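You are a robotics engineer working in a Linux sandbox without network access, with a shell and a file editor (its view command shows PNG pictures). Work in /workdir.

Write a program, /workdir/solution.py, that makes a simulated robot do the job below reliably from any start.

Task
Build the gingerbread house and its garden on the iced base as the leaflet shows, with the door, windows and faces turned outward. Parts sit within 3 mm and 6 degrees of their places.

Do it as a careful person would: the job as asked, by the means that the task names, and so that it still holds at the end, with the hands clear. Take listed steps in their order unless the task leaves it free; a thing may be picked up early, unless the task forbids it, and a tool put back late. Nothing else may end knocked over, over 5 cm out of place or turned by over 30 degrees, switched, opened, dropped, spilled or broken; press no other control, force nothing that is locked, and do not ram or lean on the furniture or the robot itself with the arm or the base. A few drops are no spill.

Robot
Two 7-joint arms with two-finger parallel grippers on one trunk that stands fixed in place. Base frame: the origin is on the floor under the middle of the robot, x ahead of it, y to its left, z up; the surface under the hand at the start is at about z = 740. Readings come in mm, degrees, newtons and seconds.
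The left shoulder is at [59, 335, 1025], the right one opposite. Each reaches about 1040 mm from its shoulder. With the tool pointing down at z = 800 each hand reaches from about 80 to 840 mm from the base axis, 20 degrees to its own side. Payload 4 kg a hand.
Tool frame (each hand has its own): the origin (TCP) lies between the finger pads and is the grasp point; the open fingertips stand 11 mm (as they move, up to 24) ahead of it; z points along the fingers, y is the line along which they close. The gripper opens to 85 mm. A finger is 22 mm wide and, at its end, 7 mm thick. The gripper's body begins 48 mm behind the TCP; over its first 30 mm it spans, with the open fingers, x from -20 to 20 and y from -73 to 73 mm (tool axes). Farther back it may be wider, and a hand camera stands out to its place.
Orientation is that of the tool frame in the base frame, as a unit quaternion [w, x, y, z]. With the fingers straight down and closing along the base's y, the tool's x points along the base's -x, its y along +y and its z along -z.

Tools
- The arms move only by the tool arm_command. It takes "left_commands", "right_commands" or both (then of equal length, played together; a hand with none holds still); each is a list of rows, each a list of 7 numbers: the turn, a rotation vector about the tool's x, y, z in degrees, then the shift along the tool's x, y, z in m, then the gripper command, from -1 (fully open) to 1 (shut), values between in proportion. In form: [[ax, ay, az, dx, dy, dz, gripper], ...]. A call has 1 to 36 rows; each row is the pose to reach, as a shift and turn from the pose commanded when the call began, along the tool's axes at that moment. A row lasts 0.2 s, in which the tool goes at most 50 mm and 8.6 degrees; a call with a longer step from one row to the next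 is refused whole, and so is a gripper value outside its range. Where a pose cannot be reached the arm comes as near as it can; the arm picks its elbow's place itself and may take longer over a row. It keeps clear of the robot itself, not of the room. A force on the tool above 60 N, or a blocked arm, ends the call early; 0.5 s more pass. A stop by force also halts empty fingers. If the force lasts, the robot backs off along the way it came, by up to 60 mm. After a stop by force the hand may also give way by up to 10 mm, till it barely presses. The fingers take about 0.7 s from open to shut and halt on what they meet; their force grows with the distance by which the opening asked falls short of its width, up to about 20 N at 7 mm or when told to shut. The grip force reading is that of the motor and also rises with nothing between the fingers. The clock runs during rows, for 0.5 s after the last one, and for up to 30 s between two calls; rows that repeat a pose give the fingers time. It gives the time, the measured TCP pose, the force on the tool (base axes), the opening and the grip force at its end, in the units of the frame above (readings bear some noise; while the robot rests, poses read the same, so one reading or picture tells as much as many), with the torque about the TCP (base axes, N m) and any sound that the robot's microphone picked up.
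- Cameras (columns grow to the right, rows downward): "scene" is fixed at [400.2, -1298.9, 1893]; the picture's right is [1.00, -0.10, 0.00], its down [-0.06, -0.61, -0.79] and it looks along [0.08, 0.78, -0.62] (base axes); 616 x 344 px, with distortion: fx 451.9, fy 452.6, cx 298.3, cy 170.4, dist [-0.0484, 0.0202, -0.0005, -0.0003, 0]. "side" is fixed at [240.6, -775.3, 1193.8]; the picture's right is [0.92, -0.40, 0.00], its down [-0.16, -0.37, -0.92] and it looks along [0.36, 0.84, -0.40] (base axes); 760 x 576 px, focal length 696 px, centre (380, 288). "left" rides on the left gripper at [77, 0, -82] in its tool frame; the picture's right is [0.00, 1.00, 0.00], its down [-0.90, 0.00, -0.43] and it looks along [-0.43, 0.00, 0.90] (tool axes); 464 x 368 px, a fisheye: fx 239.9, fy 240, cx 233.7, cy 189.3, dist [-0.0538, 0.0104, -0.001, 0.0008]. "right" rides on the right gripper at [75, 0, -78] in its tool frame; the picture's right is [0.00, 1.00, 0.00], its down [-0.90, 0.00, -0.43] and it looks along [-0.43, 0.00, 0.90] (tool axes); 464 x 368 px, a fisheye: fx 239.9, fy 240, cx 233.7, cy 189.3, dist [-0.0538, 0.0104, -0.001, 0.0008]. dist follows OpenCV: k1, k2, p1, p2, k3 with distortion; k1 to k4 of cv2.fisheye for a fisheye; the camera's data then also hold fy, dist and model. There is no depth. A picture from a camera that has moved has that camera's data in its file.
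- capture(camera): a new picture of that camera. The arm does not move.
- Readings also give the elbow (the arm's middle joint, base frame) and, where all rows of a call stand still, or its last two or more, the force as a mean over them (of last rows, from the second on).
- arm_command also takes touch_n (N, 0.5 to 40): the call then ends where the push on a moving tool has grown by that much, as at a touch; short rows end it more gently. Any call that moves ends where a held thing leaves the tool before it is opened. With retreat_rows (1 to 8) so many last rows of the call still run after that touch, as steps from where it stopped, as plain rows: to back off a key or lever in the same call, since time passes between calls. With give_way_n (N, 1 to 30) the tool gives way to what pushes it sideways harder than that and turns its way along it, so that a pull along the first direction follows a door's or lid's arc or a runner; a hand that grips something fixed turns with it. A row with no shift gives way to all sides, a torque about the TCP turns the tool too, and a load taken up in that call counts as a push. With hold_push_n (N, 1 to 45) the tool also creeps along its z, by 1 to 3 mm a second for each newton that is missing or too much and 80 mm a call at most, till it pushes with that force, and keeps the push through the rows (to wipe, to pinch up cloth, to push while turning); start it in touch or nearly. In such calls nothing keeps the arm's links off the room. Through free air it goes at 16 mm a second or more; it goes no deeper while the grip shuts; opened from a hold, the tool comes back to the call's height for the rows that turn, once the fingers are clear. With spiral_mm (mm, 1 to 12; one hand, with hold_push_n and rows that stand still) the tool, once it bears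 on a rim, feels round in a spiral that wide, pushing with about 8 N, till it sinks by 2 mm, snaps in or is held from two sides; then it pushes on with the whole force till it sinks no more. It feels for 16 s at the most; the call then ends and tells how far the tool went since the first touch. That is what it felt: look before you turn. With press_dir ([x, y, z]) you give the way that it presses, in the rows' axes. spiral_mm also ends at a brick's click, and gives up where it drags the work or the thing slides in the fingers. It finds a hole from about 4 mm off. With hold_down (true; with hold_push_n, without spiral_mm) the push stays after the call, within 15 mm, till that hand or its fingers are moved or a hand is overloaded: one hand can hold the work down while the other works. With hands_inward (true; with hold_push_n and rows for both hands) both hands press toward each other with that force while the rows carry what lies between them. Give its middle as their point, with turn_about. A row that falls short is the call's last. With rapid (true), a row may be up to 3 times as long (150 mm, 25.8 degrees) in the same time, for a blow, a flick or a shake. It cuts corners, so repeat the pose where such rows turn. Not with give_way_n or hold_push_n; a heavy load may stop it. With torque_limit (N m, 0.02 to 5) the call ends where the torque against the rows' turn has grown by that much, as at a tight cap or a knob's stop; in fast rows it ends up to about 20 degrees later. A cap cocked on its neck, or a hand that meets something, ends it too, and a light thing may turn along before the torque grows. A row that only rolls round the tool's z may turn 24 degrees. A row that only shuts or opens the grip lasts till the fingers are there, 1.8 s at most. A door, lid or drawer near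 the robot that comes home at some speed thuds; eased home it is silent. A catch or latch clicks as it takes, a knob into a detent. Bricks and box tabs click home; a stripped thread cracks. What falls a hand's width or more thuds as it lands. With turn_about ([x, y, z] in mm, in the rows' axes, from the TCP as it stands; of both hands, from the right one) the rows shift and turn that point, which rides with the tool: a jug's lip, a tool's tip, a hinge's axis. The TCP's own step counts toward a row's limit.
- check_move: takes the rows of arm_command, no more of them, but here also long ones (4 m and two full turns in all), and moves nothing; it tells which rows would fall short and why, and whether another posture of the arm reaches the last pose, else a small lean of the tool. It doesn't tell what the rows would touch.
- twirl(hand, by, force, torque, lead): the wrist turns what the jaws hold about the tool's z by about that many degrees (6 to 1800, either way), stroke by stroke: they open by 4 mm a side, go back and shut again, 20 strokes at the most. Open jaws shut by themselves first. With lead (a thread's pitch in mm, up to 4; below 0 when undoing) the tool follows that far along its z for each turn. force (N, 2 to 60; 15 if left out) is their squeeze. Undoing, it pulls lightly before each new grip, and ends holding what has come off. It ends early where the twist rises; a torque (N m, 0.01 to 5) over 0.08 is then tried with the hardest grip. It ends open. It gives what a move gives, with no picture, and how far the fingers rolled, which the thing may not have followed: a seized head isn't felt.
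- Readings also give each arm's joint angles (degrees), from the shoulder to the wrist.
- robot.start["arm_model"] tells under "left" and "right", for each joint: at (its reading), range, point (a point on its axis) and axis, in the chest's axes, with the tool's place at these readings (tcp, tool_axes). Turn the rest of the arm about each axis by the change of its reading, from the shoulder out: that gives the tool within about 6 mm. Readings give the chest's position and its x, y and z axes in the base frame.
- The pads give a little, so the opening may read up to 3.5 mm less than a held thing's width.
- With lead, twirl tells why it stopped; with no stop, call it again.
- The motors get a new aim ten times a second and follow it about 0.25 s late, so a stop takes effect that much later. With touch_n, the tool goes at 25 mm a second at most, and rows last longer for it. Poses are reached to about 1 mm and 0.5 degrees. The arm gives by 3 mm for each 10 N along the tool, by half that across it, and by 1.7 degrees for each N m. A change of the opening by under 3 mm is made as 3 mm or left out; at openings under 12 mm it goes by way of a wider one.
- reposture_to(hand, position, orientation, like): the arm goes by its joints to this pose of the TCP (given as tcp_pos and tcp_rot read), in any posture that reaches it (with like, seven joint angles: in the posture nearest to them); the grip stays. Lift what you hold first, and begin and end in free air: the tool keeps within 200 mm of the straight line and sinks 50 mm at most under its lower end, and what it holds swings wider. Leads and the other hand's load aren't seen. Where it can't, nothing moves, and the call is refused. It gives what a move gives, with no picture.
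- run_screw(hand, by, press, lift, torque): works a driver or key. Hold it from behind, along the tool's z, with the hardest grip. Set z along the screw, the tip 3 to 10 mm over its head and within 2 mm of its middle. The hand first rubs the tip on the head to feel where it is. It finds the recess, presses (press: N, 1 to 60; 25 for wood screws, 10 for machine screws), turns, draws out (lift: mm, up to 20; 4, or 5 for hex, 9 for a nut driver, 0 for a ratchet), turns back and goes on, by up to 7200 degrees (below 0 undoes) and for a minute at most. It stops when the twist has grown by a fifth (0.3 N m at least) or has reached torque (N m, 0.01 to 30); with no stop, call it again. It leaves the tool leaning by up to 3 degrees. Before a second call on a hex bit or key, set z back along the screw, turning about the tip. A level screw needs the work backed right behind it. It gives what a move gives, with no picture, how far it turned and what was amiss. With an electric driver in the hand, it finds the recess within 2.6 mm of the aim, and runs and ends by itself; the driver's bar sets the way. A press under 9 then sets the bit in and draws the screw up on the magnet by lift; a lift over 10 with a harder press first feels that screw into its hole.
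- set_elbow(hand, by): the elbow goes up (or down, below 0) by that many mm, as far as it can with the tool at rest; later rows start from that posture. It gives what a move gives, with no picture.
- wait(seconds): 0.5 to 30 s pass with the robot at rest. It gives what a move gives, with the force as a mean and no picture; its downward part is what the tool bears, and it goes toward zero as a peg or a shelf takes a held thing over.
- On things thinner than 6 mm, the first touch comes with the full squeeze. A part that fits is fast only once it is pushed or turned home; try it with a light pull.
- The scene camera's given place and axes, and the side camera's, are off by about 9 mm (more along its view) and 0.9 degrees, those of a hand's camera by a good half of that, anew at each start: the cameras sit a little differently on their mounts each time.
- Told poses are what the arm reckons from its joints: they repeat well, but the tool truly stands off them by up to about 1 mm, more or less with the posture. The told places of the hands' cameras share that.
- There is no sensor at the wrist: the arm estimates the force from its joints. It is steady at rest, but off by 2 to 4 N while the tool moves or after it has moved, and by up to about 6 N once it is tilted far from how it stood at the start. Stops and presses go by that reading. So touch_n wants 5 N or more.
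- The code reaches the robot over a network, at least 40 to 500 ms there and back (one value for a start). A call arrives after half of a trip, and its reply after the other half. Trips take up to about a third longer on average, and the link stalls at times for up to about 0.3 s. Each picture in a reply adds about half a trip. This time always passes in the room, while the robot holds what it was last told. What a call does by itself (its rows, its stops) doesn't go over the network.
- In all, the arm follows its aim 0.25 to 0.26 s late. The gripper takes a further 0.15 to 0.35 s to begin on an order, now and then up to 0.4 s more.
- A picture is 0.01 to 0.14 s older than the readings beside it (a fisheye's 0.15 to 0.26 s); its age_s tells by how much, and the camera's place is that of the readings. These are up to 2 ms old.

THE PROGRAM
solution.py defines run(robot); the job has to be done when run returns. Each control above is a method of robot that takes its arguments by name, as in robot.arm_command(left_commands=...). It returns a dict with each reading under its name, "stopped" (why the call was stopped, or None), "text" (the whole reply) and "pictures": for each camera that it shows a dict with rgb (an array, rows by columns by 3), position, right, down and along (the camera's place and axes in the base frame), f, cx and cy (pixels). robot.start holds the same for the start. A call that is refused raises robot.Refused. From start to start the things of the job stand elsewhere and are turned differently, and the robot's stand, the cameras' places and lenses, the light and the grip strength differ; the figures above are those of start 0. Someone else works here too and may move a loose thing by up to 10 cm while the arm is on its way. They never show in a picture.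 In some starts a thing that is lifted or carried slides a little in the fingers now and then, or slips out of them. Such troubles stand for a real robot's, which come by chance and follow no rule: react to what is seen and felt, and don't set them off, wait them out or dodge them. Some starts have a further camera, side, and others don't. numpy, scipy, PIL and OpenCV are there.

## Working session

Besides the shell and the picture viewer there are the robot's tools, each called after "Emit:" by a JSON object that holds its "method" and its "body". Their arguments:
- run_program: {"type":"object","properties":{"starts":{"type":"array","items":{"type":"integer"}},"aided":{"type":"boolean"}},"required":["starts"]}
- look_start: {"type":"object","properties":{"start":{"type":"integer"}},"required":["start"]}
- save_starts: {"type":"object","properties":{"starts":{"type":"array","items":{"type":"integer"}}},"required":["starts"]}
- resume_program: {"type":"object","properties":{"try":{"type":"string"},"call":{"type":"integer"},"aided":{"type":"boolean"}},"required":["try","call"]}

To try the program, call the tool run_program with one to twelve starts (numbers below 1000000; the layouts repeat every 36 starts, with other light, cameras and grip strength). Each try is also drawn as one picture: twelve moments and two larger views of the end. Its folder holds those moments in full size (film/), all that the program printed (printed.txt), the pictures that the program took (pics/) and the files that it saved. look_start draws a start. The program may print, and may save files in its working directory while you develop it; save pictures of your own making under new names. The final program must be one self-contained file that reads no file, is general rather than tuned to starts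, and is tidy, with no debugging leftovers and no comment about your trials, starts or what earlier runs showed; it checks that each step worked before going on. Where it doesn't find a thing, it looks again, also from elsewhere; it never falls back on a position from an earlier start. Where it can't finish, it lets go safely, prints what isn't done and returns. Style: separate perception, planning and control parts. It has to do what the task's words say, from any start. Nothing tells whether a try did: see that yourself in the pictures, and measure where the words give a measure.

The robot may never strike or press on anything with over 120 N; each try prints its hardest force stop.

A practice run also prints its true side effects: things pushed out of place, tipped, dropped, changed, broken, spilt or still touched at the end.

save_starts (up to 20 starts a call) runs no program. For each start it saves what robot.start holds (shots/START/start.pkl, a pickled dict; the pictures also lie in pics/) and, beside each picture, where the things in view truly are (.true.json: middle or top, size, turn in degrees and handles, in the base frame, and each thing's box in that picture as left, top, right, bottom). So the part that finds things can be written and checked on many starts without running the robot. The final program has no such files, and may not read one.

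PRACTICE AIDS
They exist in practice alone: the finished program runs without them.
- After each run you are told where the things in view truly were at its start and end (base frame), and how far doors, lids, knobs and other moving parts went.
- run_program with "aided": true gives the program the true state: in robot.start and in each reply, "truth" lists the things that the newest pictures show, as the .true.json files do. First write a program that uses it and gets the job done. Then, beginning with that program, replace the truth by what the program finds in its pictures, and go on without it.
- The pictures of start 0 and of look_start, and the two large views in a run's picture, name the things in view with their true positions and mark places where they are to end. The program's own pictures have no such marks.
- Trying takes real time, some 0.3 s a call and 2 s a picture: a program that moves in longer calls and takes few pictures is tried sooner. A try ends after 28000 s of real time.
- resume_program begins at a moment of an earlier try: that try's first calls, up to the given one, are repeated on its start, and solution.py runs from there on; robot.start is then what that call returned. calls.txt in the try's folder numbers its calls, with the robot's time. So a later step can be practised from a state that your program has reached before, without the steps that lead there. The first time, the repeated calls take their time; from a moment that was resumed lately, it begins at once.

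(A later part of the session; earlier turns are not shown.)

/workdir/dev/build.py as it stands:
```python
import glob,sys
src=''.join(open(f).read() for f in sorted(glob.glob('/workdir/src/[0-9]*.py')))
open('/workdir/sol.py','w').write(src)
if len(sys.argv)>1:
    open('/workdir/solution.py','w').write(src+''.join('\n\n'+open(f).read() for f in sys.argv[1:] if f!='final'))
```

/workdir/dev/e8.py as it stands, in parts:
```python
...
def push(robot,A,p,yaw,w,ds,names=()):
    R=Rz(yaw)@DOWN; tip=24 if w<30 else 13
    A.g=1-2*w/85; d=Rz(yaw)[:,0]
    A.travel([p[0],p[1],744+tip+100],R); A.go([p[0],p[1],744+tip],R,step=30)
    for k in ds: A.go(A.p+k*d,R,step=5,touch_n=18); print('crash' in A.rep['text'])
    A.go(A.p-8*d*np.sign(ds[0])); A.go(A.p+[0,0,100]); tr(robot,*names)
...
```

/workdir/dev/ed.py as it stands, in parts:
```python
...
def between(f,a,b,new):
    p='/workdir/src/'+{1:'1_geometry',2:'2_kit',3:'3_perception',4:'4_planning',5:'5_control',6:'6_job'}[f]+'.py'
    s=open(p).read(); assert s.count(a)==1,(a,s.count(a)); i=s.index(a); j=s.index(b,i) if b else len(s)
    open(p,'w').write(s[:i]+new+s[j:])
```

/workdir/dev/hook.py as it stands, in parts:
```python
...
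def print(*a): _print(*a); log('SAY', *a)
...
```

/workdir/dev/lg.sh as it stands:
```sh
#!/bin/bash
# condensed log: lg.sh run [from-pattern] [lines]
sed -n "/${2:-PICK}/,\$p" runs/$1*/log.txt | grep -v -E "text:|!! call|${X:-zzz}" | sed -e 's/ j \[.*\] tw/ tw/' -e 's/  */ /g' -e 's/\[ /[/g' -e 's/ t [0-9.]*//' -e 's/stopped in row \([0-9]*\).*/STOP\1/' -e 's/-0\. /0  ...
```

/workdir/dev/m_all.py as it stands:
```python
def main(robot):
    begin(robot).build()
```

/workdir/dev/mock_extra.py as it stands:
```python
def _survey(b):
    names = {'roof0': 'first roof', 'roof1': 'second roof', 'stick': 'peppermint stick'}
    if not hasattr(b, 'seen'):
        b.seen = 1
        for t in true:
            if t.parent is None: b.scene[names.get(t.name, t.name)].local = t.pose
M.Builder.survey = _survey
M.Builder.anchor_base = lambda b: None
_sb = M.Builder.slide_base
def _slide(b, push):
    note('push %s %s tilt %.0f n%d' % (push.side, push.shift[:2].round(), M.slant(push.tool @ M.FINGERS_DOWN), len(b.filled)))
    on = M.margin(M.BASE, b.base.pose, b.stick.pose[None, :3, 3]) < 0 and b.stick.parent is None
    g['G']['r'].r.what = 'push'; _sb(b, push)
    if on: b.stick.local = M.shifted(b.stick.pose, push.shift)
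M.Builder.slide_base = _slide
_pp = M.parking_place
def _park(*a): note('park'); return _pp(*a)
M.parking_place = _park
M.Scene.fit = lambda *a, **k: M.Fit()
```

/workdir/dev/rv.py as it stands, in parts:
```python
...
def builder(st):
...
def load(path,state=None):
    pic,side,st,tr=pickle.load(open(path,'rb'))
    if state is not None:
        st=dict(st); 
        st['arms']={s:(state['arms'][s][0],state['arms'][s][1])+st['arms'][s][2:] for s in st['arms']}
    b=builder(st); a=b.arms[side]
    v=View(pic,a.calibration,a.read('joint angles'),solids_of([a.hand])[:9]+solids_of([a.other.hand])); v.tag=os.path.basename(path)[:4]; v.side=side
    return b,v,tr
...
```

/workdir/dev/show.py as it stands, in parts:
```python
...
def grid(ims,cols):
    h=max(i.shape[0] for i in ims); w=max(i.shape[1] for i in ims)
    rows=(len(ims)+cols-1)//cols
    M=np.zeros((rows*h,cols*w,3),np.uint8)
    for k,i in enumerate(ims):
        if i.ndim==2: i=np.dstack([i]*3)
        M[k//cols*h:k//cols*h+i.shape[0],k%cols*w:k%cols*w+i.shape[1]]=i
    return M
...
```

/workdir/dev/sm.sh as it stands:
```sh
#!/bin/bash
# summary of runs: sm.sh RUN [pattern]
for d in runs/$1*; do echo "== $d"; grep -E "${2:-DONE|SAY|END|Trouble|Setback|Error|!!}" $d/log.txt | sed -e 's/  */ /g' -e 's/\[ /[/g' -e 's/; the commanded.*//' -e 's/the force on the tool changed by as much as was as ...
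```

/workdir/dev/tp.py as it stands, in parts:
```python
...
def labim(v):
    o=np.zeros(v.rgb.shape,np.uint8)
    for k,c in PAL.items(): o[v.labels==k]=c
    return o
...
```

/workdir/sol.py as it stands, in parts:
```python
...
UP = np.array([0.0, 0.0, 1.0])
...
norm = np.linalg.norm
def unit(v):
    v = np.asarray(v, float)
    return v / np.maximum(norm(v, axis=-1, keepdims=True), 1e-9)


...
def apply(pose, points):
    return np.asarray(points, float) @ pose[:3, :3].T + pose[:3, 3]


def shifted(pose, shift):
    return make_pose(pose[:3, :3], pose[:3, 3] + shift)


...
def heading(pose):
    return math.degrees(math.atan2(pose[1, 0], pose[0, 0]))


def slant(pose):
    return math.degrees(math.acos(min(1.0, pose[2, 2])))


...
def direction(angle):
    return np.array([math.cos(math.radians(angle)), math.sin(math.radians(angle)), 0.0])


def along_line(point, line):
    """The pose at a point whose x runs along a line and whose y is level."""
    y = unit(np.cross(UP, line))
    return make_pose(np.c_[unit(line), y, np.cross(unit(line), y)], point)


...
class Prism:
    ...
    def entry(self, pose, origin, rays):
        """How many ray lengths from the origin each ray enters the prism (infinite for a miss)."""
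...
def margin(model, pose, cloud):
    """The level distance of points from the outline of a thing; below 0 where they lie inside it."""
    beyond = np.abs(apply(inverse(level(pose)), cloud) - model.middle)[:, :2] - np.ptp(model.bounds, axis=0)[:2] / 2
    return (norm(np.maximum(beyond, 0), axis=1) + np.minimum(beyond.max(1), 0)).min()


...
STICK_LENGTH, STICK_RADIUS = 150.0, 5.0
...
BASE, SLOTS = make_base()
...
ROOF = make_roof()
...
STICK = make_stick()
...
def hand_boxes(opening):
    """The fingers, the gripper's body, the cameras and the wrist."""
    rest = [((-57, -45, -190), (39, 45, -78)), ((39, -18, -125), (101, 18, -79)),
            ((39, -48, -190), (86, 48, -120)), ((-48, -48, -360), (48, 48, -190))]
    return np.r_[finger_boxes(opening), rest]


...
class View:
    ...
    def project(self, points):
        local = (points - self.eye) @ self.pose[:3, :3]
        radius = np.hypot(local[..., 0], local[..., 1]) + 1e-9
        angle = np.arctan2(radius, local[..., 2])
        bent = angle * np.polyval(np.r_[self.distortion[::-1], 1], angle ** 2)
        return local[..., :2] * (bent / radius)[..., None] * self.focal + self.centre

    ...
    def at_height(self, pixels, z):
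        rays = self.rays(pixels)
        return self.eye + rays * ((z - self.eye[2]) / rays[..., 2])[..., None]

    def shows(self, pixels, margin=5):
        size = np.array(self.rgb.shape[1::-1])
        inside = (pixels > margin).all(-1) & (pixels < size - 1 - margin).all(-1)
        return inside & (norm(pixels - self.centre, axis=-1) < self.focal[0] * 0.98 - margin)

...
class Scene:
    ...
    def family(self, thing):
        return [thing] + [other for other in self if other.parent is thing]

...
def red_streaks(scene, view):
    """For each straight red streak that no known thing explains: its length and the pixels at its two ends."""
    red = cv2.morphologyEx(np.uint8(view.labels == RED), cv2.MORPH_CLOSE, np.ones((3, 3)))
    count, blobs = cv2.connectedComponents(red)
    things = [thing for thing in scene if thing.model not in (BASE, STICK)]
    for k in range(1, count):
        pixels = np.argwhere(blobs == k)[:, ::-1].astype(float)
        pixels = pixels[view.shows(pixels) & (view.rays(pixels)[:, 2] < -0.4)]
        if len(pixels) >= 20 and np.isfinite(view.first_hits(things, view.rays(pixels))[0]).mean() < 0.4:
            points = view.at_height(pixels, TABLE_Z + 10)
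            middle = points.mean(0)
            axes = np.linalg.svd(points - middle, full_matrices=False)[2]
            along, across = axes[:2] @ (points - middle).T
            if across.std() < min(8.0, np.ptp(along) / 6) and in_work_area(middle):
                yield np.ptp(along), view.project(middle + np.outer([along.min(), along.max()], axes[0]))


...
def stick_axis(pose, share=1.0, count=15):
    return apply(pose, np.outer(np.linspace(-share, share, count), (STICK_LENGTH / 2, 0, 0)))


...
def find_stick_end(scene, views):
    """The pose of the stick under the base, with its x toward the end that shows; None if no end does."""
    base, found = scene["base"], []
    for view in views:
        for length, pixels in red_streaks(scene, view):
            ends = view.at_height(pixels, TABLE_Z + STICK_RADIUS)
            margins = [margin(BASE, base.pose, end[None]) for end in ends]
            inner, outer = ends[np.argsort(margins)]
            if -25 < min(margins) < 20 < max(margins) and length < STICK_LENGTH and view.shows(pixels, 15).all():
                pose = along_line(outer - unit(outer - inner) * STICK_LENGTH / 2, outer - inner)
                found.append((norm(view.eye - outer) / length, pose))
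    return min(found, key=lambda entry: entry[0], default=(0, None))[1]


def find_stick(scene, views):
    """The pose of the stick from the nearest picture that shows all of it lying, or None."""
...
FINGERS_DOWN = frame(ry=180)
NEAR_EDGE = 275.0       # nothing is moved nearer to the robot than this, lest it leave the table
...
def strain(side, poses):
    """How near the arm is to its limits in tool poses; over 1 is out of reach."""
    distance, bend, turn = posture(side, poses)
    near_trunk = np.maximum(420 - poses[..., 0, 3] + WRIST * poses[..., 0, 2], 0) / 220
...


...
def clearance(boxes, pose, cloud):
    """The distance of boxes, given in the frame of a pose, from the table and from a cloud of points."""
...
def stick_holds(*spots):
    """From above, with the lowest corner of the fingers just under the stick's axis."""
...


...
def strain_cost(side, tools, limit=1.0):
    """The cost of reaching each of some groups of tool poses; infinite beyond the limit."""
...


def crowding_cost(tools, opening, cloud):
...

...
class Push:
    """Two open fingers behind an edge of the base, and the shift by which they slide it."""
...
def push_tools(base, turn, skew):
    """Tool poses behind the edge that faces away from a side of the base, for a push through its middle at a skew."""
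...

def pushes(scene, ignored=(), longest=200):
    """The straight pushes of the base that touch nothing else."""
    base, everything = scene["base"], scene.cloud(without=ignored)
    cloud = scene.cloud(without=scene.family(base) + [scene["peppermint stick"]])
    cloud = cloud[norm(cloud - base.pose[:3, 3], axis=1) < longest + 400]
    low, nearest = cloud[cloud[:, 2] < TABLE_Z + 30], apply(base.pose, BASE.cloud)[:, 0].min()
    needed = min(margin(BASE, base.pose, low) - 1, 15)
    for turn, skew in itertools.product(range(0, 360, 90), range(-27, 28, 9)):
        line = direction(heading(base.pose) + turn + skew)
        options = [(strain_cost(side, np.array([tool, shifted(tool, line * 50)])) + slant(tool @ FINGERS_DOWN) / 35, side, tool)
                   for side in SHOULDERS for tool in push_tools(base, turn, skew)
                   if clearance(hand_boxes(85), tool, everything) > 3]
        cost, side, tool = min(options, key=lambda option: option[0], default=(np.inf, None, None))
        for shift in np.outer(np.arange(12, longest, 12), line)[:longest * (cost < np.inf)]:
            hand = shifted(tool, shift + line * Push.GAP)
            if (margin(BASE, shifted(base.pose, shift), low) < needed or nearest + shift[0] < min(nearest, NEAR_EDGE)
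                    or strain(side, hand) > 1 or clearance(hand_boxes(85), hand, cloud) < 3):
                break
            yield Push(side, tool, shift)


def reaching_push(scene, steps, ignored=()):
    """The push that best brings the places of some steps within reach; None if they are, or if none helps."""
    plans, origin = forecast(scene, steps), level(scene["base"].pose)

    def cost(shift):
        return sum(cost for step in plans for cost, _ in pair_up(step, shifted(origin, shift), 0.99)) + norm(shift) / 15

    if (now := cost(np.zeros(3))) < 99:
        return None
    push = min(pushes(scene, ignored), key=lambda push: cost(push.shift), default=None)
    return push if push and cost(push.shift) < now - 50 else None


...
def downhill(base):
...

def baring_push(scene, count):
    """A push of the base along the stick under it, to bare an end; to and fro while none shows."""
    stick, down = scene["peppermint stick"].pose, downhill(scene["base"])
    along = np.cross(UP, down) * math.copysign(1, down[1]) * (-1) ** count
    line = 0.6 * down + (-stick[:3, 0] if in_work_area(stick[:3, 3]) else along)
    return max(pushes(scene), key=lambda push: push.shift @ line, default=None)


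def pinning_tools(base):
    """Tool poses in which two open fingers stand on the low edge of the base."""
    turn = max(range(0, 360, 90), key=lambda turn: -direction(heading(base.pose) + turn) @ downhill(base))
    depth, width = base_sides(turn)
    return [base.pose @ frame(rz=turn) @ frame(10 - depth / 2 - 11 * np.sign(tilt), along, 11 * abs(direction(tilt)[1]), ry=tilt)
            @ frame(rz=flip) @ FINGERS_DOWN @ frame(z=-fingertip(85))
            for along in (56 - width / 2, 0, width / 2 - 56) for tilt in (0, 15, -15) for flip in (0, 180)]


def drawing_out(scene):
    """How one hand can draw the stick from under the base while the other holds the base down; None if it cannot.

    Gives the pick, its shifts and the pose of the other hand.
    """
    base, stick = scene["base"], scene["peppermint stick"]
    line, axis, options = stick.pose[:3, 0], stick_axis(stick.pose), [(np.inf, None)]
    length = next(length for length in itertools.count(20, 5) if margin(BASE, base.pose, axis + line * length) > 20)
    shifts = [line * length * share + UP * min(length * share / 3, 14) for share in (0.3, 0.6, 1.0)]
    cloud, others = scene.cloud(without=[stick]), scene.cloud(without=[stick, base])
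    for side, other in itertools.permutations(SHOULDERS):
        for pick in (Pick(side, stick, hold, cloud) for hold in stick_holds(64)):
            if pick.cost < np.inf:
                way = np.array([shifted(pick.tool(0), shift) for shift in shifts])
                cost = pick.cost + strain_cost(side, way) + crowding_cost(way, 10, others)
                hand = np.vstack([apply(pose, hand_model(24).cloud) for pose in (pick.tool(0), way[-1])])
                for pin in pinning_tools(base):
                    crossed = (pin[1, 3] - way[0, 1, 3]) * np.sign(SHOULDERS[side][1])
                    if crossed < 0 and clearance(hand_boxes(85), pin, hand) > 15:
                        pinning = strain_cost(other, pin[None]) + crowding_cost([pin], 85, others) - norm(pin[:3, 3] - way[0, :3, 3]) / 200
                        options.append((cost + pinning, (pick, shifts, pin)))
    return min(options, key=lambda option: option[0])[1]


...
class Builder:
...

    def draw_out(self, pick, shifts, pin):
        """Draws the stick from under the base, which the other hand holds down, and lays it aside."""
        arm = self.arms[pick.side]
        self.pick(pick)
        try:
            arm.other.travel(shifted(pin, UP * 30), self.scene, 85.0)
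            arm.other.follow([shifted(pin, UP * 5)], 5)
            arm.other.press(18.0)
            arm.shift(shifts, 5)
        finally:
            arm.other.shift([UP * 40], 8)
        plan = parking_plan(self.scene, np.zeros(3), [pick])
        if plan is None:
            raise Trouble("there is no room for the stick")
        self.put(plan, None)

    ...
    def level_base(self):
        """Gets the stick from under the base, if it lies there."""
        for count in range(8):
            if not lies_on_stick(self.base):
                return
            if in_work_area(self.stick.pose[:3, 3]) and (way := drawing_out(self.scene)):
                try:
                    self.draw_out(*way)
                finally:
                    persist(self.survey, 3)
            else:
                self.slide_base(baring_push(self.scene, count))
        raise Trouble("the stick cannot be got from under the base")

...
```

```bash
cd /workdir; X="look|locate|^ *\[|cal " W=140 dev/lg.sh 043_start20 DRAW 24; echo; X="look|locate|^ *\[|cal " W=140 dev/lg.sh 043_start4 DRAW 20;  grep -E "stick end" runs/043_start4/log.txt runs/043_start12/log.txt | cut -c1-110 | head -14; grep -m2 "text:" runs/043_start20/log.txt | cut -c1-500
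```

```text
DRAW call 26
PICK peppermint stick right call 26 cost 4.8 lean 0 hold [64. 0 21. 0 0 0.] cpu 19
 move 27 left [380 620 1090.] err [1.93 -1.31 0.55 0.03 -0.02 0.05] F [0.3, -1.1, 0.5] w 85.3 0.0 tw -130 
 move 29 right [541.23 -109.42 821. ] err [0.31 -0.68 1.47 -0.1 -0.05 -0.12] F [-0.4, -2.1, -0.4] w 23.7 0.0 tw -47 
 stick end (array([545.29, -44.7 , 745. ]), -94.5)
 move 31 right [540.31 -108.51 806. ] err [0.09 -0.36 -0.53 -0.03 -0.13 -0.02] F [-1.3, -1.7, -0.3] w 23.7 0.0 tw -43 
 move 32 right [540.31 -108.51 766. ] err [-0.25 -0.54 0.28 -0.03 -0.13 -0.02] F [0.1, -2.7, -0.9] w 23.7 0.1 tw -42 
 grip 33 right 7.2 10.8 10.8
 move 34 left [316.49 72.95 798.21] err [0.99 0.2 0.87 0.02 0.11 0.16] F [0.3, 0.0, 0.6] w 85.3 0.1 tw -55 
 move 35 left [316.49 72.95 773.21] err [0.73 0 -0.22 0.01 0.1 0.05] F [0.4, -1.2, 1.8] w 85.3 0.0 tw -56 
 move 38 left [315.25 72.3 808.57] err [0.26 -0.77 6.62 -0.1 -0.34 0.01] F [-0.1, -1.1, -0.3] w 85.3 0.1 tw -56 
 move 40 left [500 210 1160.] err [-0.67 -0.21 -0.2 -0.12 0.1 0.04] F [1.3, 0.1, 0.8] w 85.3 0.1 tw 145 
 move 41 right [500 -210 1160.] err [-0.05 0.31 0 0.1 -0.12 -0.04] F [-0.8, -3.7, -2.3] w 7.1 0.1 tw -145 
 move 44 left [380 620 1090.] err [0.42 1.12 0 0.03 0.16 0.04] F [1.1, -0.9, -0.6] w 85.3 0.2 tw 140 
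 move 45 right [646.98 -377.61 997.88] err [-0.14 -0.37 0.78 0.22 -0.03 0.15] F [-1.7, -0.6, -1.0] w 85.3 0.0 tw -140 
 move 47 right [450.63 -23.22 907.62] err [0.92 0.09 -0.41 -0.02 -0.1 -0.18] F [-0.5, -0.5, -0.7] w 85.3 0.0 tw -130 
 move 49 right [467.97 32.44 825.3 ] err [0.54 0.4 -1.79 0.02 0.19 0.02] F [-0.4, -3.1, -1.5] w 85.3 0.1 tw -65 
 move 51 right [426.07 5.95 878.32] err [-0.04 0.04 -0.71 -0.07 0.22 0.06] F [0.8, -1.4, -1.7] w 85.3 0.1 tw 0 
 move 53 right [473.77 14.37 824.36] err [-0.29 0 0.12 -0.14 -0.19 -0.03] F [-1.6, -1.0, -1.8] w 85.3 0.1 tw 65 
 move 55 right [440.21 36.37 862.34] err [-0.2 0.02 0.09 -0.11 -0.01 0.18] F [1.3, -1.3, -1.0] w 85.3 0.2 tw 130 
 move 57 right [380 -620 1090.] err [0.34 -0.62 1.1 0 0 -0.09] F [0.7, -1.5, 0.3] w 85.3 0.1 tw 130 
 move 58 left [449.44 0.16 913.04] err [-0.99 -0.37 0.94 -0.1 0.42 -0.12] F [-1.5, 1.1, 0.4] w 85.3 0.1 tw 130 
 move 60 left [467.56 42.95 823.38] err [-0.64 -0.88 0.53 0.11 -0.21 -0.04] F [0.3, -1.0, 0.8] w 85.3 0.0 tw 65 
 move 62 left [425.23 25.45 879.54] err [-0.21 -0.9 1.06 -0.11 -0.06 -0.03] F [0.6, 1.0, 0.5] w 85.3 0.1 tw 0 

DRAW call 26
PICK peppermint stick left call 26 cost 4.8 lean 0 hold [64. 0 21. 0 0 0.] cpu 20
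 move 28 left [516.76 221.35 821. ] err [-0.19 0.13 0.56 0.28 0 -0.02] F [0.1, -0.6, 2.7] w 24.3 0.0 tw 86 
 stick end (array([483.56, 163.52, 745. ]), 60.9)
 move 30 left [514.64 219.47 806. ] err [0.24 -0.59 -0.12 -0.23 -0.03 0.15] F [0.0, 0.1, 2.4] w 24.3 0.1 tw 84 
 move 31 left [514.64 219.47 766. ] err [0.16 0.1 0.31 0.28 0.01 0.15] F [-0.7, 0.6, 2.2] w 24.3 0.0 tw 81 
 grip 32 left 7.2 9.6 5.0
 move 34 right [417.45 -82.2 797.91] err [2.34 -0.57 -1.69 0.03 0.17 0.08] F [0.8, -0.4, -0.9] w 85.2 0.0 tw -23 
 move 35 right [417.45 -82.2 772.91] err [0.49 0.59 -0.68 0.13 0.25 0.24] F [-0.5, -0.3, 0.3] w 85.2 0.1 tw -22 
 move 38 right [418.34 -82.67 808.68] err [-0.18 -0.5 9.51 0.01 -0.49 0.08] F [1.0, -0.4, -1.9] w 85.2 0.1 tw -24 
 move 39 left [500 210 1160.] err [-0.66 0.29 -0.3 0.12 -0.1 -0.09] F [-1.1, 0.5, -0.3] w 6.9 0.0 tw 145 
 move 40 right [500 -210 1160.] err [0.27 1.58 -1. -0.12 -0.1 -0.15] F [-1.1, 0.1, -0.8] w 85.2 0.2 tw -145 
 move 43 left [380 620 1090.] err [-0.48 -0.14 0.3 -0.38 0.15 -0.21] F [-0.3, 0.9, 1.0] w 6.9 0.2 tw 140 
 move 44 right [490.37 -19.97 912.85] err [1.05 0.52 0.51 0.27 0.02 -0.34] F [1.4, 0.0, 0.4] w 85.2 0.1 tw -130 
 move 46 right [508.19 35.66 830.51] err [0.44 -0.18 0.59 -0.06 -0.18 0.02] F [0.2, -0.6, 0.1] w 85.2 0.0 tw -65 
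 move 48 right [465.92 9.25 883.37] err [-0.43 -0.44 -0.14 0.43 -0.05 -0.18] F [3.2, 0.8, -1.5] w 85.2 0.1 tw -1 
 move 50 right [514.02 17.51 829.65] err [0.27 -0.27 -0.18 -0.04 0.13 -0.06] F [-1.2, 0.3, -0.9] w 85.2 0.1 tw 65 
 move 52 right [480.18 39.7 867.39] err [-0.2 -0.15 -0.45 -0.12 0.15 0.2 ] F [1.2, 0.1, -0.7] w 85.2 0.0 tw 130 
 move 54 right [380 -620 1090.] err [-0.66 -0.24 0.2 0.02 -0.11 -0.21] F [-0.1, 0.3, 0.4] w 85.2 0.0 tw 130 
 move 55 left [489.11 2.47 918.06] err [0.86 -0.16 -0.43 -0.04 0.02 0.19] F [0.4, 0.6, 1.2] w 85.2 0.0 tw 130 
runs/043_start4/log.txt:  stick end (array([485.02, 165.78, 745.  ]), 60.3)
runs/043_start4/log.txt:  stick end (array([483.56, 163.52, 745.  ]), 60.9)
runs/043_start4/log.txt:  stick end (array([491.56, 180.84, 745.  ]), 58.8)
runs/043_start4/log.txt:  stick end (array([490.65, 177.59, 745.  ]), 59.3)
runs/043_start4/log.txt:  stick end (array([500.56, 193.4 , 745.  ]), 57.9)
runs/043_start4/log.txt:  stick end None
runs/043_start4/log.txt:  stick end (array([499.57, 190.83, 745.  ]), 57.5)
runs/043_start4/log.txt:  stick end (array([500.4 , 194.82, 745.  ]), 57.8)
runs/043_start4/log.txt:  stick end None
runs/043_start4/log.txt:  stick end (array([499.43, 192.36, 745.  ]), 57.7)
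runs/043_start4/log.txt:  stick end (array([500.33, 192.49, 745.  ]), 57.8)
runs/043_start12/log.txt:  stick end None
runs/043_start12/log.txt:  stick end (array([466.82,  53.32, 745.  ]), 9.2)
runs/043_start12/log.txt:  stick end (array([468.16,  62.68, 745.  ]), 9.4)
      text: time_s: 99.1 | left_tcp_pos: [315.0, 71.0, 768.8] | left_tcp_rot: [0.004, 0.994, 0.029, -0.105] | left_ft_force: [-1.0, 1.3, 19.6] | left_still pressing with: 18 | left_ft_torque: [0.34, 0.0, -0.28] | left_gripper_width: 85.5 | left_finger_force: 0.4 | left_joint angles: [51.7, 40.0, 19.1, 114.4, -30.9, 41.1, -13.3] | left_elbow: [233.1, 119.8, 1346.1] | right_tcp_pos: [538.9, -133.3, 774.6] | right_tcp_rot: [0.001, 0.735, 0.678, -0.001] | right_ft_force: [-0.6, -0.8, -3.2] | right_f
      text: time_s: 210.0 | left_tcp_pos: [313.9, 71.9, 768.6] | left_tcp_rot: [0.003, 0.994, 0.023, -0.106] | left_ft_force: [-0.2, 0.1, 18.4] | left_still pressing with: 18 | left_ft_torque: [0.32, -0.1, -0.25] | left_gripper_width: 85.5 | left_finger_force: 0.5 | left_joint angles: [56.3, 41.0, 25.8, 114.6, -36.2, 43.7, -7.4] | left_elbow: [219.1, 102.1, 1340.9] | right_tcp_pos: [533.6, -141.3, 773.8] | right_tcp_rot: [0.0, 0.757, 0.654, 0.001] | right_ft_force: [-2.9, -1.3, -0.7] | right_ft_
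```

```bash
cd /workdir; grep -B1 "stick end None" runs/043_start4/log.txt | grep look; cat > dev/t37.py <<'E'
from dev.rv import *
import sys
ims=[]
for a in sys.argv[1:]:
    run,tag=a.split(':'); b,v,tr=load(glob.glob('runs/%s*/v%03d.pkl'%(run,int(tag)))[0])
    for L,px in red_streaks(b.scene,v):
        e=v.at_height(px,745); print(a,round(L),px.round().tolist(),[round(margin(BASE,b.base.pose,x[None])) for x in e])
    ims+=[v.rgb.astype(np.uint8),labim(v)]
sv('a',grid(ims,4))
E
python -m dev.t37 $(grep -B1 "stick end None" runs/043_start4/log.txt | grep look | head -1 | awk '{print "043_start4:" substr($2,2)}') 043_start12:54
```

```text
  look v105 left t 242.0
  look v138 left t 316.9
043_start4:105 131 [[230.0, 6.0], [233.0, 195.0]] [2, 115]Traceback (most recent call last):
  File "<frozen runpy>", line 203, in _run_module_as_main
  File "<frozen runpy>", line 88, in _run_code
  File "/workdir/dev/t37.py", line 5, in <module>
    run,tag=a.split(':'); b,v,tr=load(glob.glob('runs/%s*/v%03d.pkl'%(run,int(tag)))[0])
                                      ~~~~~~~~~~~~~~~~~~~~~~~~~~~~~~~~~~~~~~~~~~~~~~^^^
IndexError: list index out of range
```

```bash
cd /workdir; cat > dev/ed10.py <<'E'
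from dev.ed import sub, between
between(3,"            margins = [margin(BASE, base.pose, end[None])","    return min(found, key=lambda entry: entry[0], default=(0, None))[1]\n\n\ndef find_stick(",'''            inner, outer = sorted(ends, key=lambda end: margin(BASE, base.pose, end[None]))
            pose = along_line(outer - unit(outer - inner) * STICK_LENGTH / 2, outer - inner)
            if margin(BASE, base.pose, stick_axis(pose)) < 0 < margin(BASE, base.pose, outer[None]) and view.shows(view.project(outer), 15):
                found.append((norm(view.eye - outer) / length, pose))
''')
sub(3,"across.std() < min(8.0, np.ptp(along) / 6)","across.std() < min(8.0, np.ptp(along) / 5)")
between(4,"def pushes(","def reaching_push(",'''def pushes(scene, ignored=(), shove=0.0):
    """The straight pushes of the base that touch nothing else, except that they may shove a loose roof a little."""
    base, everything = scene["base"], scene.cloud(without=ignored)
    around = [thing for thing in scene if thing.parent is None and thing.model not in (BASE, STICK)]
    feet = [apply(thing.pose, thing.model.cloud[thing.model.cloud[:, 2] < 30]) for thing in around]
    needed = [min(margin(BASE, base.pose, foot) - 1, 15) - shove * (thing.model is ROOF) for thing, foot in zip(around, feet)]
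    cloud, nearest = scene.cloud(without=scene.family(base) + [scene["peppermint stick"]]), apply(base.pose, BASE.cloud)[:, 0].min()
    for turn, skew in itertools.product(range(0, 360, 90), range(-27, 28, 9)):
        line = direction(heading(base.pose) + turn + skew)
        options = [(strain_cost(side, np.array([tool, shifted(tool, line * 50)])) + slant(tool @ FINGERS_DOWN) / 35, side, tool)
                   for side in SHOULDERS for tool in push_tools(base, turn, skew)
                   if clearance(hand_boxes(85), tool, everything) > 3]
        cost, side, tool = min(options, key=lambda option: option[0], default=(np.inf, None, None))
        for shift in np.outer(np.arange(12, 200 if cost < np.inf else 0, 12), line):
            pose, hand = shifted(base.pose, shift), shifted(tool, shift + line * Push.GAP)
            if (any(margin(BASE, pose, foot) < need for foot, need in zip(feet, needed)) or nearest + shift[0] < min(nearest, NEAR_EDGE)
                    or strain(side, hand) > 1 or clearance(hand_boxes(85), hand, cloud) < 3):
                break
            yield Push(side, tool, shift)


''')
between(4,"def baring_push(","def pinning_tools(",'''def baring_push(scene, count):
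    """A push that may bare the stick under the base: it rolls out as the base goes downhill, and may stay behind sideways."""
    down = downhill(scene["base"])
    return max(pushes(scene, shove=50.0 * (count > 1)), default=None,
               key=lambda push: push.shift @ down + 0.3 * abs(np.cross(down, push.shift)[2]) - 0.1 * push.shift[0])


''')
between(4,"    line, axis, options = stick.pose[:3, 0]","                hand = np.vstack(",'''    line, axis, options = stick.pose[:3, 0], stick_axis(stick.pose), [(np.inf, None)]
    shift = line * next(length for length in itertools.count(10, 4) if margin(BASE, base.pose, axis + line * length) > 14)
    cloud, others = scene.cloud(without=[stick]), scene.cloud(without=[stick, base])
    fixed = scene.cloud(without=[thing for thing in scene if thing.model in (BASE, STICK, ROOF)])
    for side, other in itertools.permutations(SHOULDERS):
        for pick in (Pick(side, stick, hold, cloud) for hold in stick_holds(55, 64, 72)):
            if pick.cost < np.inf:
                way = np.array([shifted(pick.tool(0), shift * share) for share in (0.3, 0.6, 1.0)])
                cost = pick.cost + strain_cost(side, way) + crowding_cost(way, 10, fixed) + min(crowding_cost(way, 10, others), 5)
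''')
sub(4,"(pick, shifts, pin)))","(pick, shift, pin)))")
sub(4,"Gives the pick, its shifts and the pose of the other hand.","Gives the pick, its shift and the pose of the other hand.")
sub(6,"def draw_out(self, pick, shifts, pin):","def draw_out(self, pick, shift, pin):")
sub(6,'''            arm.shift(shifts, 5)
        finally:
            arm.other.shift([UP * 40], 8)
''','''            arm.shift([shift], 5)
        finally:
            arm.other.shift([UP * 40], 8)
        arm.shift([UP * 15], 5)
''')
sub(6,"for count in range(8):","for count in range(10):")
E
python -m dev.ed10 && python dev/build.py && sed -i 's/parking_place\b/parking_places/g' dev/mock_extra.py && python -m dev.t36 && cat > dev/t38.py <<'E'
from dev.rv import *
for f in ('runs/043_start12/s026.pkl','runs/041_start0/s031.pkl','runs/041_start17/s026.pkl'):
    b=builder(pickle.load(open(f,'rb'))); tot=0; d=downhill(b.base); out=[]
    for c in range(6):
        p=baring_push(b.scene,c); b.base.local=shifted(b.base.local,p.shift); tot+=p.shift@d; out.append('%s%s %.0f'%(p.side[0],p.shift[:2].round(),tot))
        for r in ('first roof','second roof'):
            t=b.scene[r]
            while margin(BASE,b.base.pose,apply(t.pose,ROOF.cloud))<0: t.local=shifted(t.local,unit(p.shift)*3)
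    print(f[5:16],out)
E
python -m dev.t38
```

```text
v041 [540.  70. 745.] 8.5
v044 [541.  71. 745.] 8.5
v046 [527.  67. 745.] 12.7
v048 [528.  69. 745.] 10.7
v052 [545.  71. 745.] 9.4
v055 [531.  69. 745.] 10.2
v057 [546.  71. 745.] 9.7
v059 [541.  71. 745.] 8.7
v063 [524.  65. 745.] 14.5
v064 [525.  66. 745.] 13.9
True [546.  71. 745.]
left [600.  81. 766.] [81. 14.  0.] [327.  57. 768.] 18 0.5495665073394775
[640.   0. 745.] 2.701571464538574
left [-23. -68.   0.]
left [-23. -68.   0.]
False [-5000.     0.     0.]
right [-168.    8.    0.]
right [-168.    8.    0.]
043_start12 ['l[-118.   59.] 77', 'l[-24.   4.] 85', 'l[-0. 48.] 132', 'l[-0. 48.] 180', 'r[-0. 48.] 227', 'r[-0. 48.] 274']
041_start0/ ['r[ 94. -53.] 51', 'r[-168.    6.] 48', 'l[ -4. -96.] 144', 'l[ -2. -48.] 192', 'l[  1. -12.] 204', 'l[ -2. -48.] 252']
041_start17 ['r[ 83. -70.] 48', 'r[-82.  19.] 49', 'l[ -3. -48.] 96', 'l[ -3. -48.] 144', 'l[ -3. -48.] 191', 'l[ -1. -12.] 203']
```

```bash
cd /workdir; python dev/build.py dev/hook.py dev/m_all.py && python -c "import solution"
```

```text
(no output)
```

Emit:
{"method": "run_program", "body": {"starts": [20,4,0], "aided": true}}

```text
start 20: the program ran to its end; ended at 514 s after 186 calls; force stops 0; side effects: none; picture: runs/044_start20/film.png
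truly, at the start (base frame, mm): iced gingerbread base middle [469.0, 29.0, 755.0], turned -176.0 degrees; gingerbread wall middle [625.0, 292.0, 783.0], turned -90.0 degrees; gingerbread wall middle [673.0, 292.0, 783.0], turned -90.0 degrees; gingerbread door gable middle [721.0, 292.0, 813.0], turned -90.0 degrees; gingerbread window gable middle [769.0, 292.0, 813.0], turned -90.0 degrees; gingerbread fence middle [632.0, -253.0, 770.0], turned -90.0 degrees; gingerbread fence middle [632.0, -357.0, 770.0], turned -90.0 degrees; gingerbread man middle [697.0, -235.0, 787.0], turned -90.0 degrees; snowman cookie middle [697.0, -310.0, 781.0], turned -90.0 degrees; forked tree cookie middle [762.0, -253.0, 790.0], turned -90.0 degrees; pointed tree cookie middle [762.0, -357.0, 794.0], turned -90.0 degrees; gingerbread roof middle [411.0, 217.0, 753.0], turned 90.0 degrees; candy cane middle [677.0, -389.0, 784.0], turned -90.0 degrees; gingerbread roof middle [478.0, -287.0, 753.0], turned -68.0 degrees; candy cane middle [717.0, -389.0, 784.0], turned -90.0 degrees; peppermint stick middle [541.0, -44.0, 745.0], turned -178.0 degrees
truly, at the end (base frame, mm): iced gingerbread base middle [458.0, 13.0, 753.0], turned 178.0 degrees; gingerbread wall middle [625.0, 292.0, 783.0], turned -90.0 degrees; gingerbread wall middle [673.0, 292.0, 783.0], turned -90.0 degrees; gingerbread door gable middle [721.0, 292.0, 813.0], turned -90.0 degrees; gingerbread window gable middle [769.0, 292.0, 813.0], turned -90.0 degrees; gingerbread fence middle [632.0, -253.0, 770.0], turned -90.0 degrees; gingerbread fence middle [632.0, -357.0, 770.0], turned -90.0 degrees; gingerbread man middle [697.0, -235.0, 787.0], turned -90.0 degrees; snowman cookie middle [697.0,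 -310.0, 781.0], turned -90.0 degrees; forked tree cookie middle [762.0, -253.0, 790.0], turned -90.0 degrees; pointed tree cookie middle [762.0, -357.0, 794.0], turned -90.0 degrees; gingerbread roof middle [327.0, 216.0, 753.0], turned 93.0 degrees; candy cane middle [677.0, -389.0, 784.0], turned -90.0 degrees; gingerbread roof middle [472.0, -304.0, 753.0], turned -75.0 degrees; candy cane middle [717.0, -389.0, 784.0], turned -90.0 degrees; peppermint stick middle [535.0, -143.0, 745.0], turned 177.0 degrees
Setback: the peppermint stick slipped out of the hand.
Setback: the peppermint stick slipped out of the hand.
Setback: the peppermint stick slipped out of the hand.
Setback: the peppermint stick slipped out of the hand.
Stopped: the peppermint stick slipped out of the hand. Not done: door gable, window gable, right wall, left wall, right roof, left roof, gingerbread man, snowman, forked tree, peppermint stick, right fence, left fence, right cane, left cane, pointed tree.

start 4: the program ran to its end; ended at 848 s after 377 calls; force stops 0; side effects: none; picture: runs/044_start4/film.png
truly, at the start (base frame, mm): iced gingerbread base middle [507.0, 30.0, 754.0], turned -178.0 degrees; gingerbread wall middle [657.0, 327.0, 783.0], turned -86.0 degrees; gingerbread wall middle [705.0, 330.0, 783.0], turned -86.0 degrees; gingerbread door gable middle [753.0, 334.0, 813.0], turned -86.0 degrees; gingerbread window gable middle [801.0, 338.0, 813.0], turned -86.0 degrees; gingerbread fence middle [640.0, -193.0, 770.0], turned -75.0 degrees; gingerbread fence middle [667.0, -293.0, 770.0], turned -75.0 degrees; gingerbread man middle [698.0, -159.0, 787.0], turned -75.0 degrees; snowman cookie middle [717.0, -231.0, 781.0], turned -75.0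 degrees; forked tree cookie middle [766.0, -159.0, 790.0], turned -75.0 degrees; pointed tree cookie middle [792.0, -260.0, 794.0], turned -75.0 degrees; gingerbread roof middle [498.0, 423.0, 753.0], turned -111.0 degrees; candy cane middle [719.0, -313.0, 784.0], turned -75.0 degrees; gingerbread roof middle [485.0, -286.0, 753.0], turned 146.0 degrees; candy cane middle [757.0, -303.0, 784.0], turned -75.0 degrees; peppermint stick middle [481.0, 163.0, 745.0], turned 153.0 degrees
truly, at the end (base frame, mm): iced gingerbread base middle [501.0, 15.0, 748.0], turned -174.0 degrees; gingerbread wall middle [485.0, -22.0, 793.0], turned -84.0 degrees; gingerbread wall middle [584.0, -12.0, 793.0], turned 96.0 degrees; gingerbread door gable middle [529.0, 33.0, 811.0], turned -174.0 degrees; gingerbread window gable middle [540.0, -66.0, 811.0], turned 6.0 degrees; gingerbread fence middle [599.0, 118.0, 768.0], turned -174.0 degrees; gingerbread fence middle [385.0, 96.0, 768.0], turned -174.0 degrees; gingerbread man middle [454.0, 83.0, 785.0], turned -174.0 degrees; snowman cookie middle [393.0, 40.0, 779.0], turned -174.0 degrees; forked tree cookie middle [401.0, -45.0, 788.0], turned -174.0 degrees; pointed tree cookie middle [401.0, -44.0, 804.0], turned -84.0 degrees; gingerbread roof middle [486.0, -22.0, 854.0], turned -174.0 degrees; candy cane middle [587.0, 79.0, 760.0], turned 45.0 degrees; gingerbread roof middle [583.0, -11.0, 854.0], turned 6.0 degrees; candy cane middle [484.0, 89.0, 792.0], turned -176.0 degrees; peppermint stick middle [535.0, -19.0, 884.0], turned -174.0 degrees
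Setback: the peppermint stick slipped out of the hand.
Setback: the left arm was stopped: stopped in row 12 (left hand): the held thing left the tool; the commanded pose is now the measured one.
The left cane could not be confirmed in its place.
The right cane could not be confirmed in its place.

start 0: the program ran to its end; ended at 196 s after 88 calls; force stops 0; side effects: none; picture: runs/044_start0/film.png
truly, at the start (base frame, mm): iced gingerbread base middle [510.0, 38.0, 755.0], turned 178.0 degrees; gingerbread wall middle [612.0, 354.0, 783.0], turned -87.0 degrees; gingerbread wall middle [660.0, 356.0, 783.0], turned -87.0 degrees; gingerbread door gable middle [708.0, 359.0, 813.0], turned -87.0 degrees; gingerbread window gable middle [756.0, 361.0, 813.0], turned -87.0 degrees; gingerbread fence middle [620.0, -184.0, 770.0], turned -93.0 degrees; gingerbread fence middle [614.0, -288.0, 770.0], turned -93.0 degrees; gingerbread man middle [686.0, -170.0, 787.0], turned -93.0 degrees; snowman cookie middle [682.0, -244.0, 781.0], turned -93.0 degrees; forked tree cookie middle [750.0, -191.0, 790.0], turned -93.0 degrees; pointed tree cookie middle [744.0, -295.0, 794.0], turned -93.0 degrees; gingerbread roof middle [371.0, 241.0, 753.0], turned 89.0 degrees; candy cane middle [658.0, -323.0, 784.0], turned -93.0 degrees; gingerbread roof middle [403.0, -272.0, 753.0], turned -164.0 degrees; candy cane middle [698.0, -325.0, 784.0], turned -93.0 degrees; wall cookie rack middle [684.0, 346.0, 749.0], turned -87.0 degrees
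truly, at the end (base frame, mm): iced gingerbread base middle [510.0, 38.0, 755.0], turned 178.0 degrees; gingerbread wall middle [612.0, 354.0, 783.0], turned -87.0 degrees; gingerbread wall middle [660.0, 356.0, 783.0], turned -87.0 degrees; gingerbread door gable middle [708.0, 359.0, 813.0], turned -87.0 degrees; gingerbread window gable middle [756.0, 361.0, 813.0], turned -87.0 degrees; gingerbread fence middle [620.0, -184.0, 770.0], turned -93.0 degrees; gingerbread fence middle [614.0, -288.0, 770.0], turned -93.0 degrees; gingerbread man middle [686.0, -170.0, 787.0], turned -93.0 degrees; snowman cookie middle [682.0, -244.0, 781.0], turned -93.0 degrees; forked tree cookie middle [750.0, -191.0, 790.0], turned -93.0 degrees; pointed tree cookie middle [744.0, -295.0, 794.0], turned -93.0 degrees; gingerbread roof middle [371.0, 241.0, 753.0], turned 89.0 degrees; candy cane middle [658.0, -323.0, 784.0], turned -93.0 degrees; gingerbread roof middle [403.0, -272.0, 753.0], turned -164.0 degrees; candy cane middle [698.0, -325.0, 784.0], turned -93.0 degrees; candle holder middle [547.0, -595.0, 766.0], turned -90.0 degrees
Setback: the base could not be measured.
Setback: the base could not be measured.
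Setback: the base could not be measured.
Stopped: the base could not be measured. Not done: door gable, window gable, right wall, left wall, right roof, left roof, gingerbread man, snowman, forked tree, peppermint stick, right fence, left fence, right cane, left cane, pointed tree.
```

```bash
cd /workdir; W=150 dev/sm.sh 044 "DONE|SAY|END|Trouble|Setback|Error|!!|PUSH|DRAW"
```

```text
== runs/044_start0
SAY Setback: the base could not be measured.
SAY Setback: the base could not be measured.
SAY Setback: the base could not be measured.
SAY Stopped: the base could not be measured. Not done: door gable, window gable, right wall, left wall, right roof, left roof, gingerbread man, snowma
END sim 196.1 pics 37 cpu 34
== runs/044_start20
DRAW call 26
 !! call 37 arm_command stopped in row 20 (right hand): the held thing left the tool
SAY Setback: the peppermint stick slipped out of the hand.
DRAW call 65
 !! call 76 arm_command stopped in row 14 (right hand): the held thing left the tool
SAY Setback: the peppermint stick slipped out of the hand.
DRAW call 105
 !! call 117 arm_command stopped in row 12 (right hand): the held thing left the tool
SAY Setback: the peppermint stick slipped out of the hand.
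DRAW call 144
 !! call 156 arm_command stopped in row 11 (right hand): the held thing left the tool
SAY Setback: the peppermint stick slipped out of the hand.
SAY Stopped: the peppermint stick slipped out of the hand. Not done: door gable, window gable, right wall, left wall, right roof, left roof, gingerbre
END sim 514.3 pics 65 cpu 92
== runs/044_start4
DRAW call 26
 !! call 41 arm_command stopped in row 12 (left hand): the held thing left the tool
SAY Setback: the peppermint stick slipped out of the hand.
SAY Setback: the left arm was stopped: stopped in row 12 (left hand): the held thing left the tool
DRAW call 69
 DONE door gable est err [0.02 0.38 -0.82 -0.27 -0.2 0.24] true or gable [-0.65 -0.02 0.2 ] dyaw 0.3 tilt 0
 DONE window gable est err [-0.04 0.23 -1.29 1.06 0.09 0.42] true ow gable [0.65 -0.47 0.2 ] dyaw 0.3 tilt 0
 DONE right wall est err [-0.45 2.59 -0.78 1.33 -0.15 -0.21] true ead wall [-0.77 0.5 0. ] dyaw 0.3 tilt 0
 DONE left wall est err [0.65 0.83 -2.11 0. 0.09 0.07] true ead wall [0.87 -0. -0. ] dyaw 0.3 tilt 0
 DONE right roof est err [-0.15 0.56 -1.21 -0.09 0.65 0.14] true ead roof [-0.1 0.32 1.16] dyaw 0.3 tilt 40
 DONE left roof est err [0.75 0.2 -0.78 -0.48 0.34 -0.3 ] true ead roof [0.22 0.97 1.42] dyaw 0.3 tilt 40
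 DONE gingerbread man est err [0.21 -1.42 -0.37 -0.7 0.33 -0.57] true read man [-0.01 -0.34 0.51] dyaw 0.3 tilt 0
 DONE snowman est err [0.02 -0.21 -1.34 1.23 0.05 0.01] true n cookie [-0.03 -0.63 -0.49] dyaw 0.3 tilt 0
 DONE forked tree est err [-0.21 -1.11 -0.77 -1.3 -0.01 0.38] true e cookie [-0.52 -0.16 0.01] dyaw 0.3 tilt 0
 DONE peppermint stick est err [1.56 0.97 -2. -1.83 -0.74 0.36] true nt stick [2.21 0.46 -1.38] dyaw 0.3 tilt 11
 DONE right fence est err [-0.45 -1. -1.43 0.02 -0.2 0.55] true ad fence [-0.64 -0.15 0.51] dyaw 0.3 tilt 0
 DONE left fence est err [0.55 2.59 -1.34 4.4 -0.17 0. ] true ad fence [0.23 -0.73 0.49] dyaw 0.3 tilt 0
 DONE left cane est err [0. 0. 0. -0. -0. 0.] true ndy cane [23.28 -24.88 -21.52] dyaw 39.3 tilt 90
SAY The left cane could not be confirmed in its place.
 !! call 349 arm_command stopped in row 7 (right hand): touch
 DONE right cane est err [-0. -0. 0. -0. -0. 0.] true ndy cane [13.28 4.73 10.49] dyaw -1.4 tilt 14
SAY The right cane could not be confirmed in its place.
 DONE pointed tree est err [1.34 -1.05 -1.07 -1.16 -0.13 1.2 ] true e cookie [-0.69 -0.11 0.01] dyaw 0.6 tilt 0
END sim 848.2 pics 88 cpu 121
```

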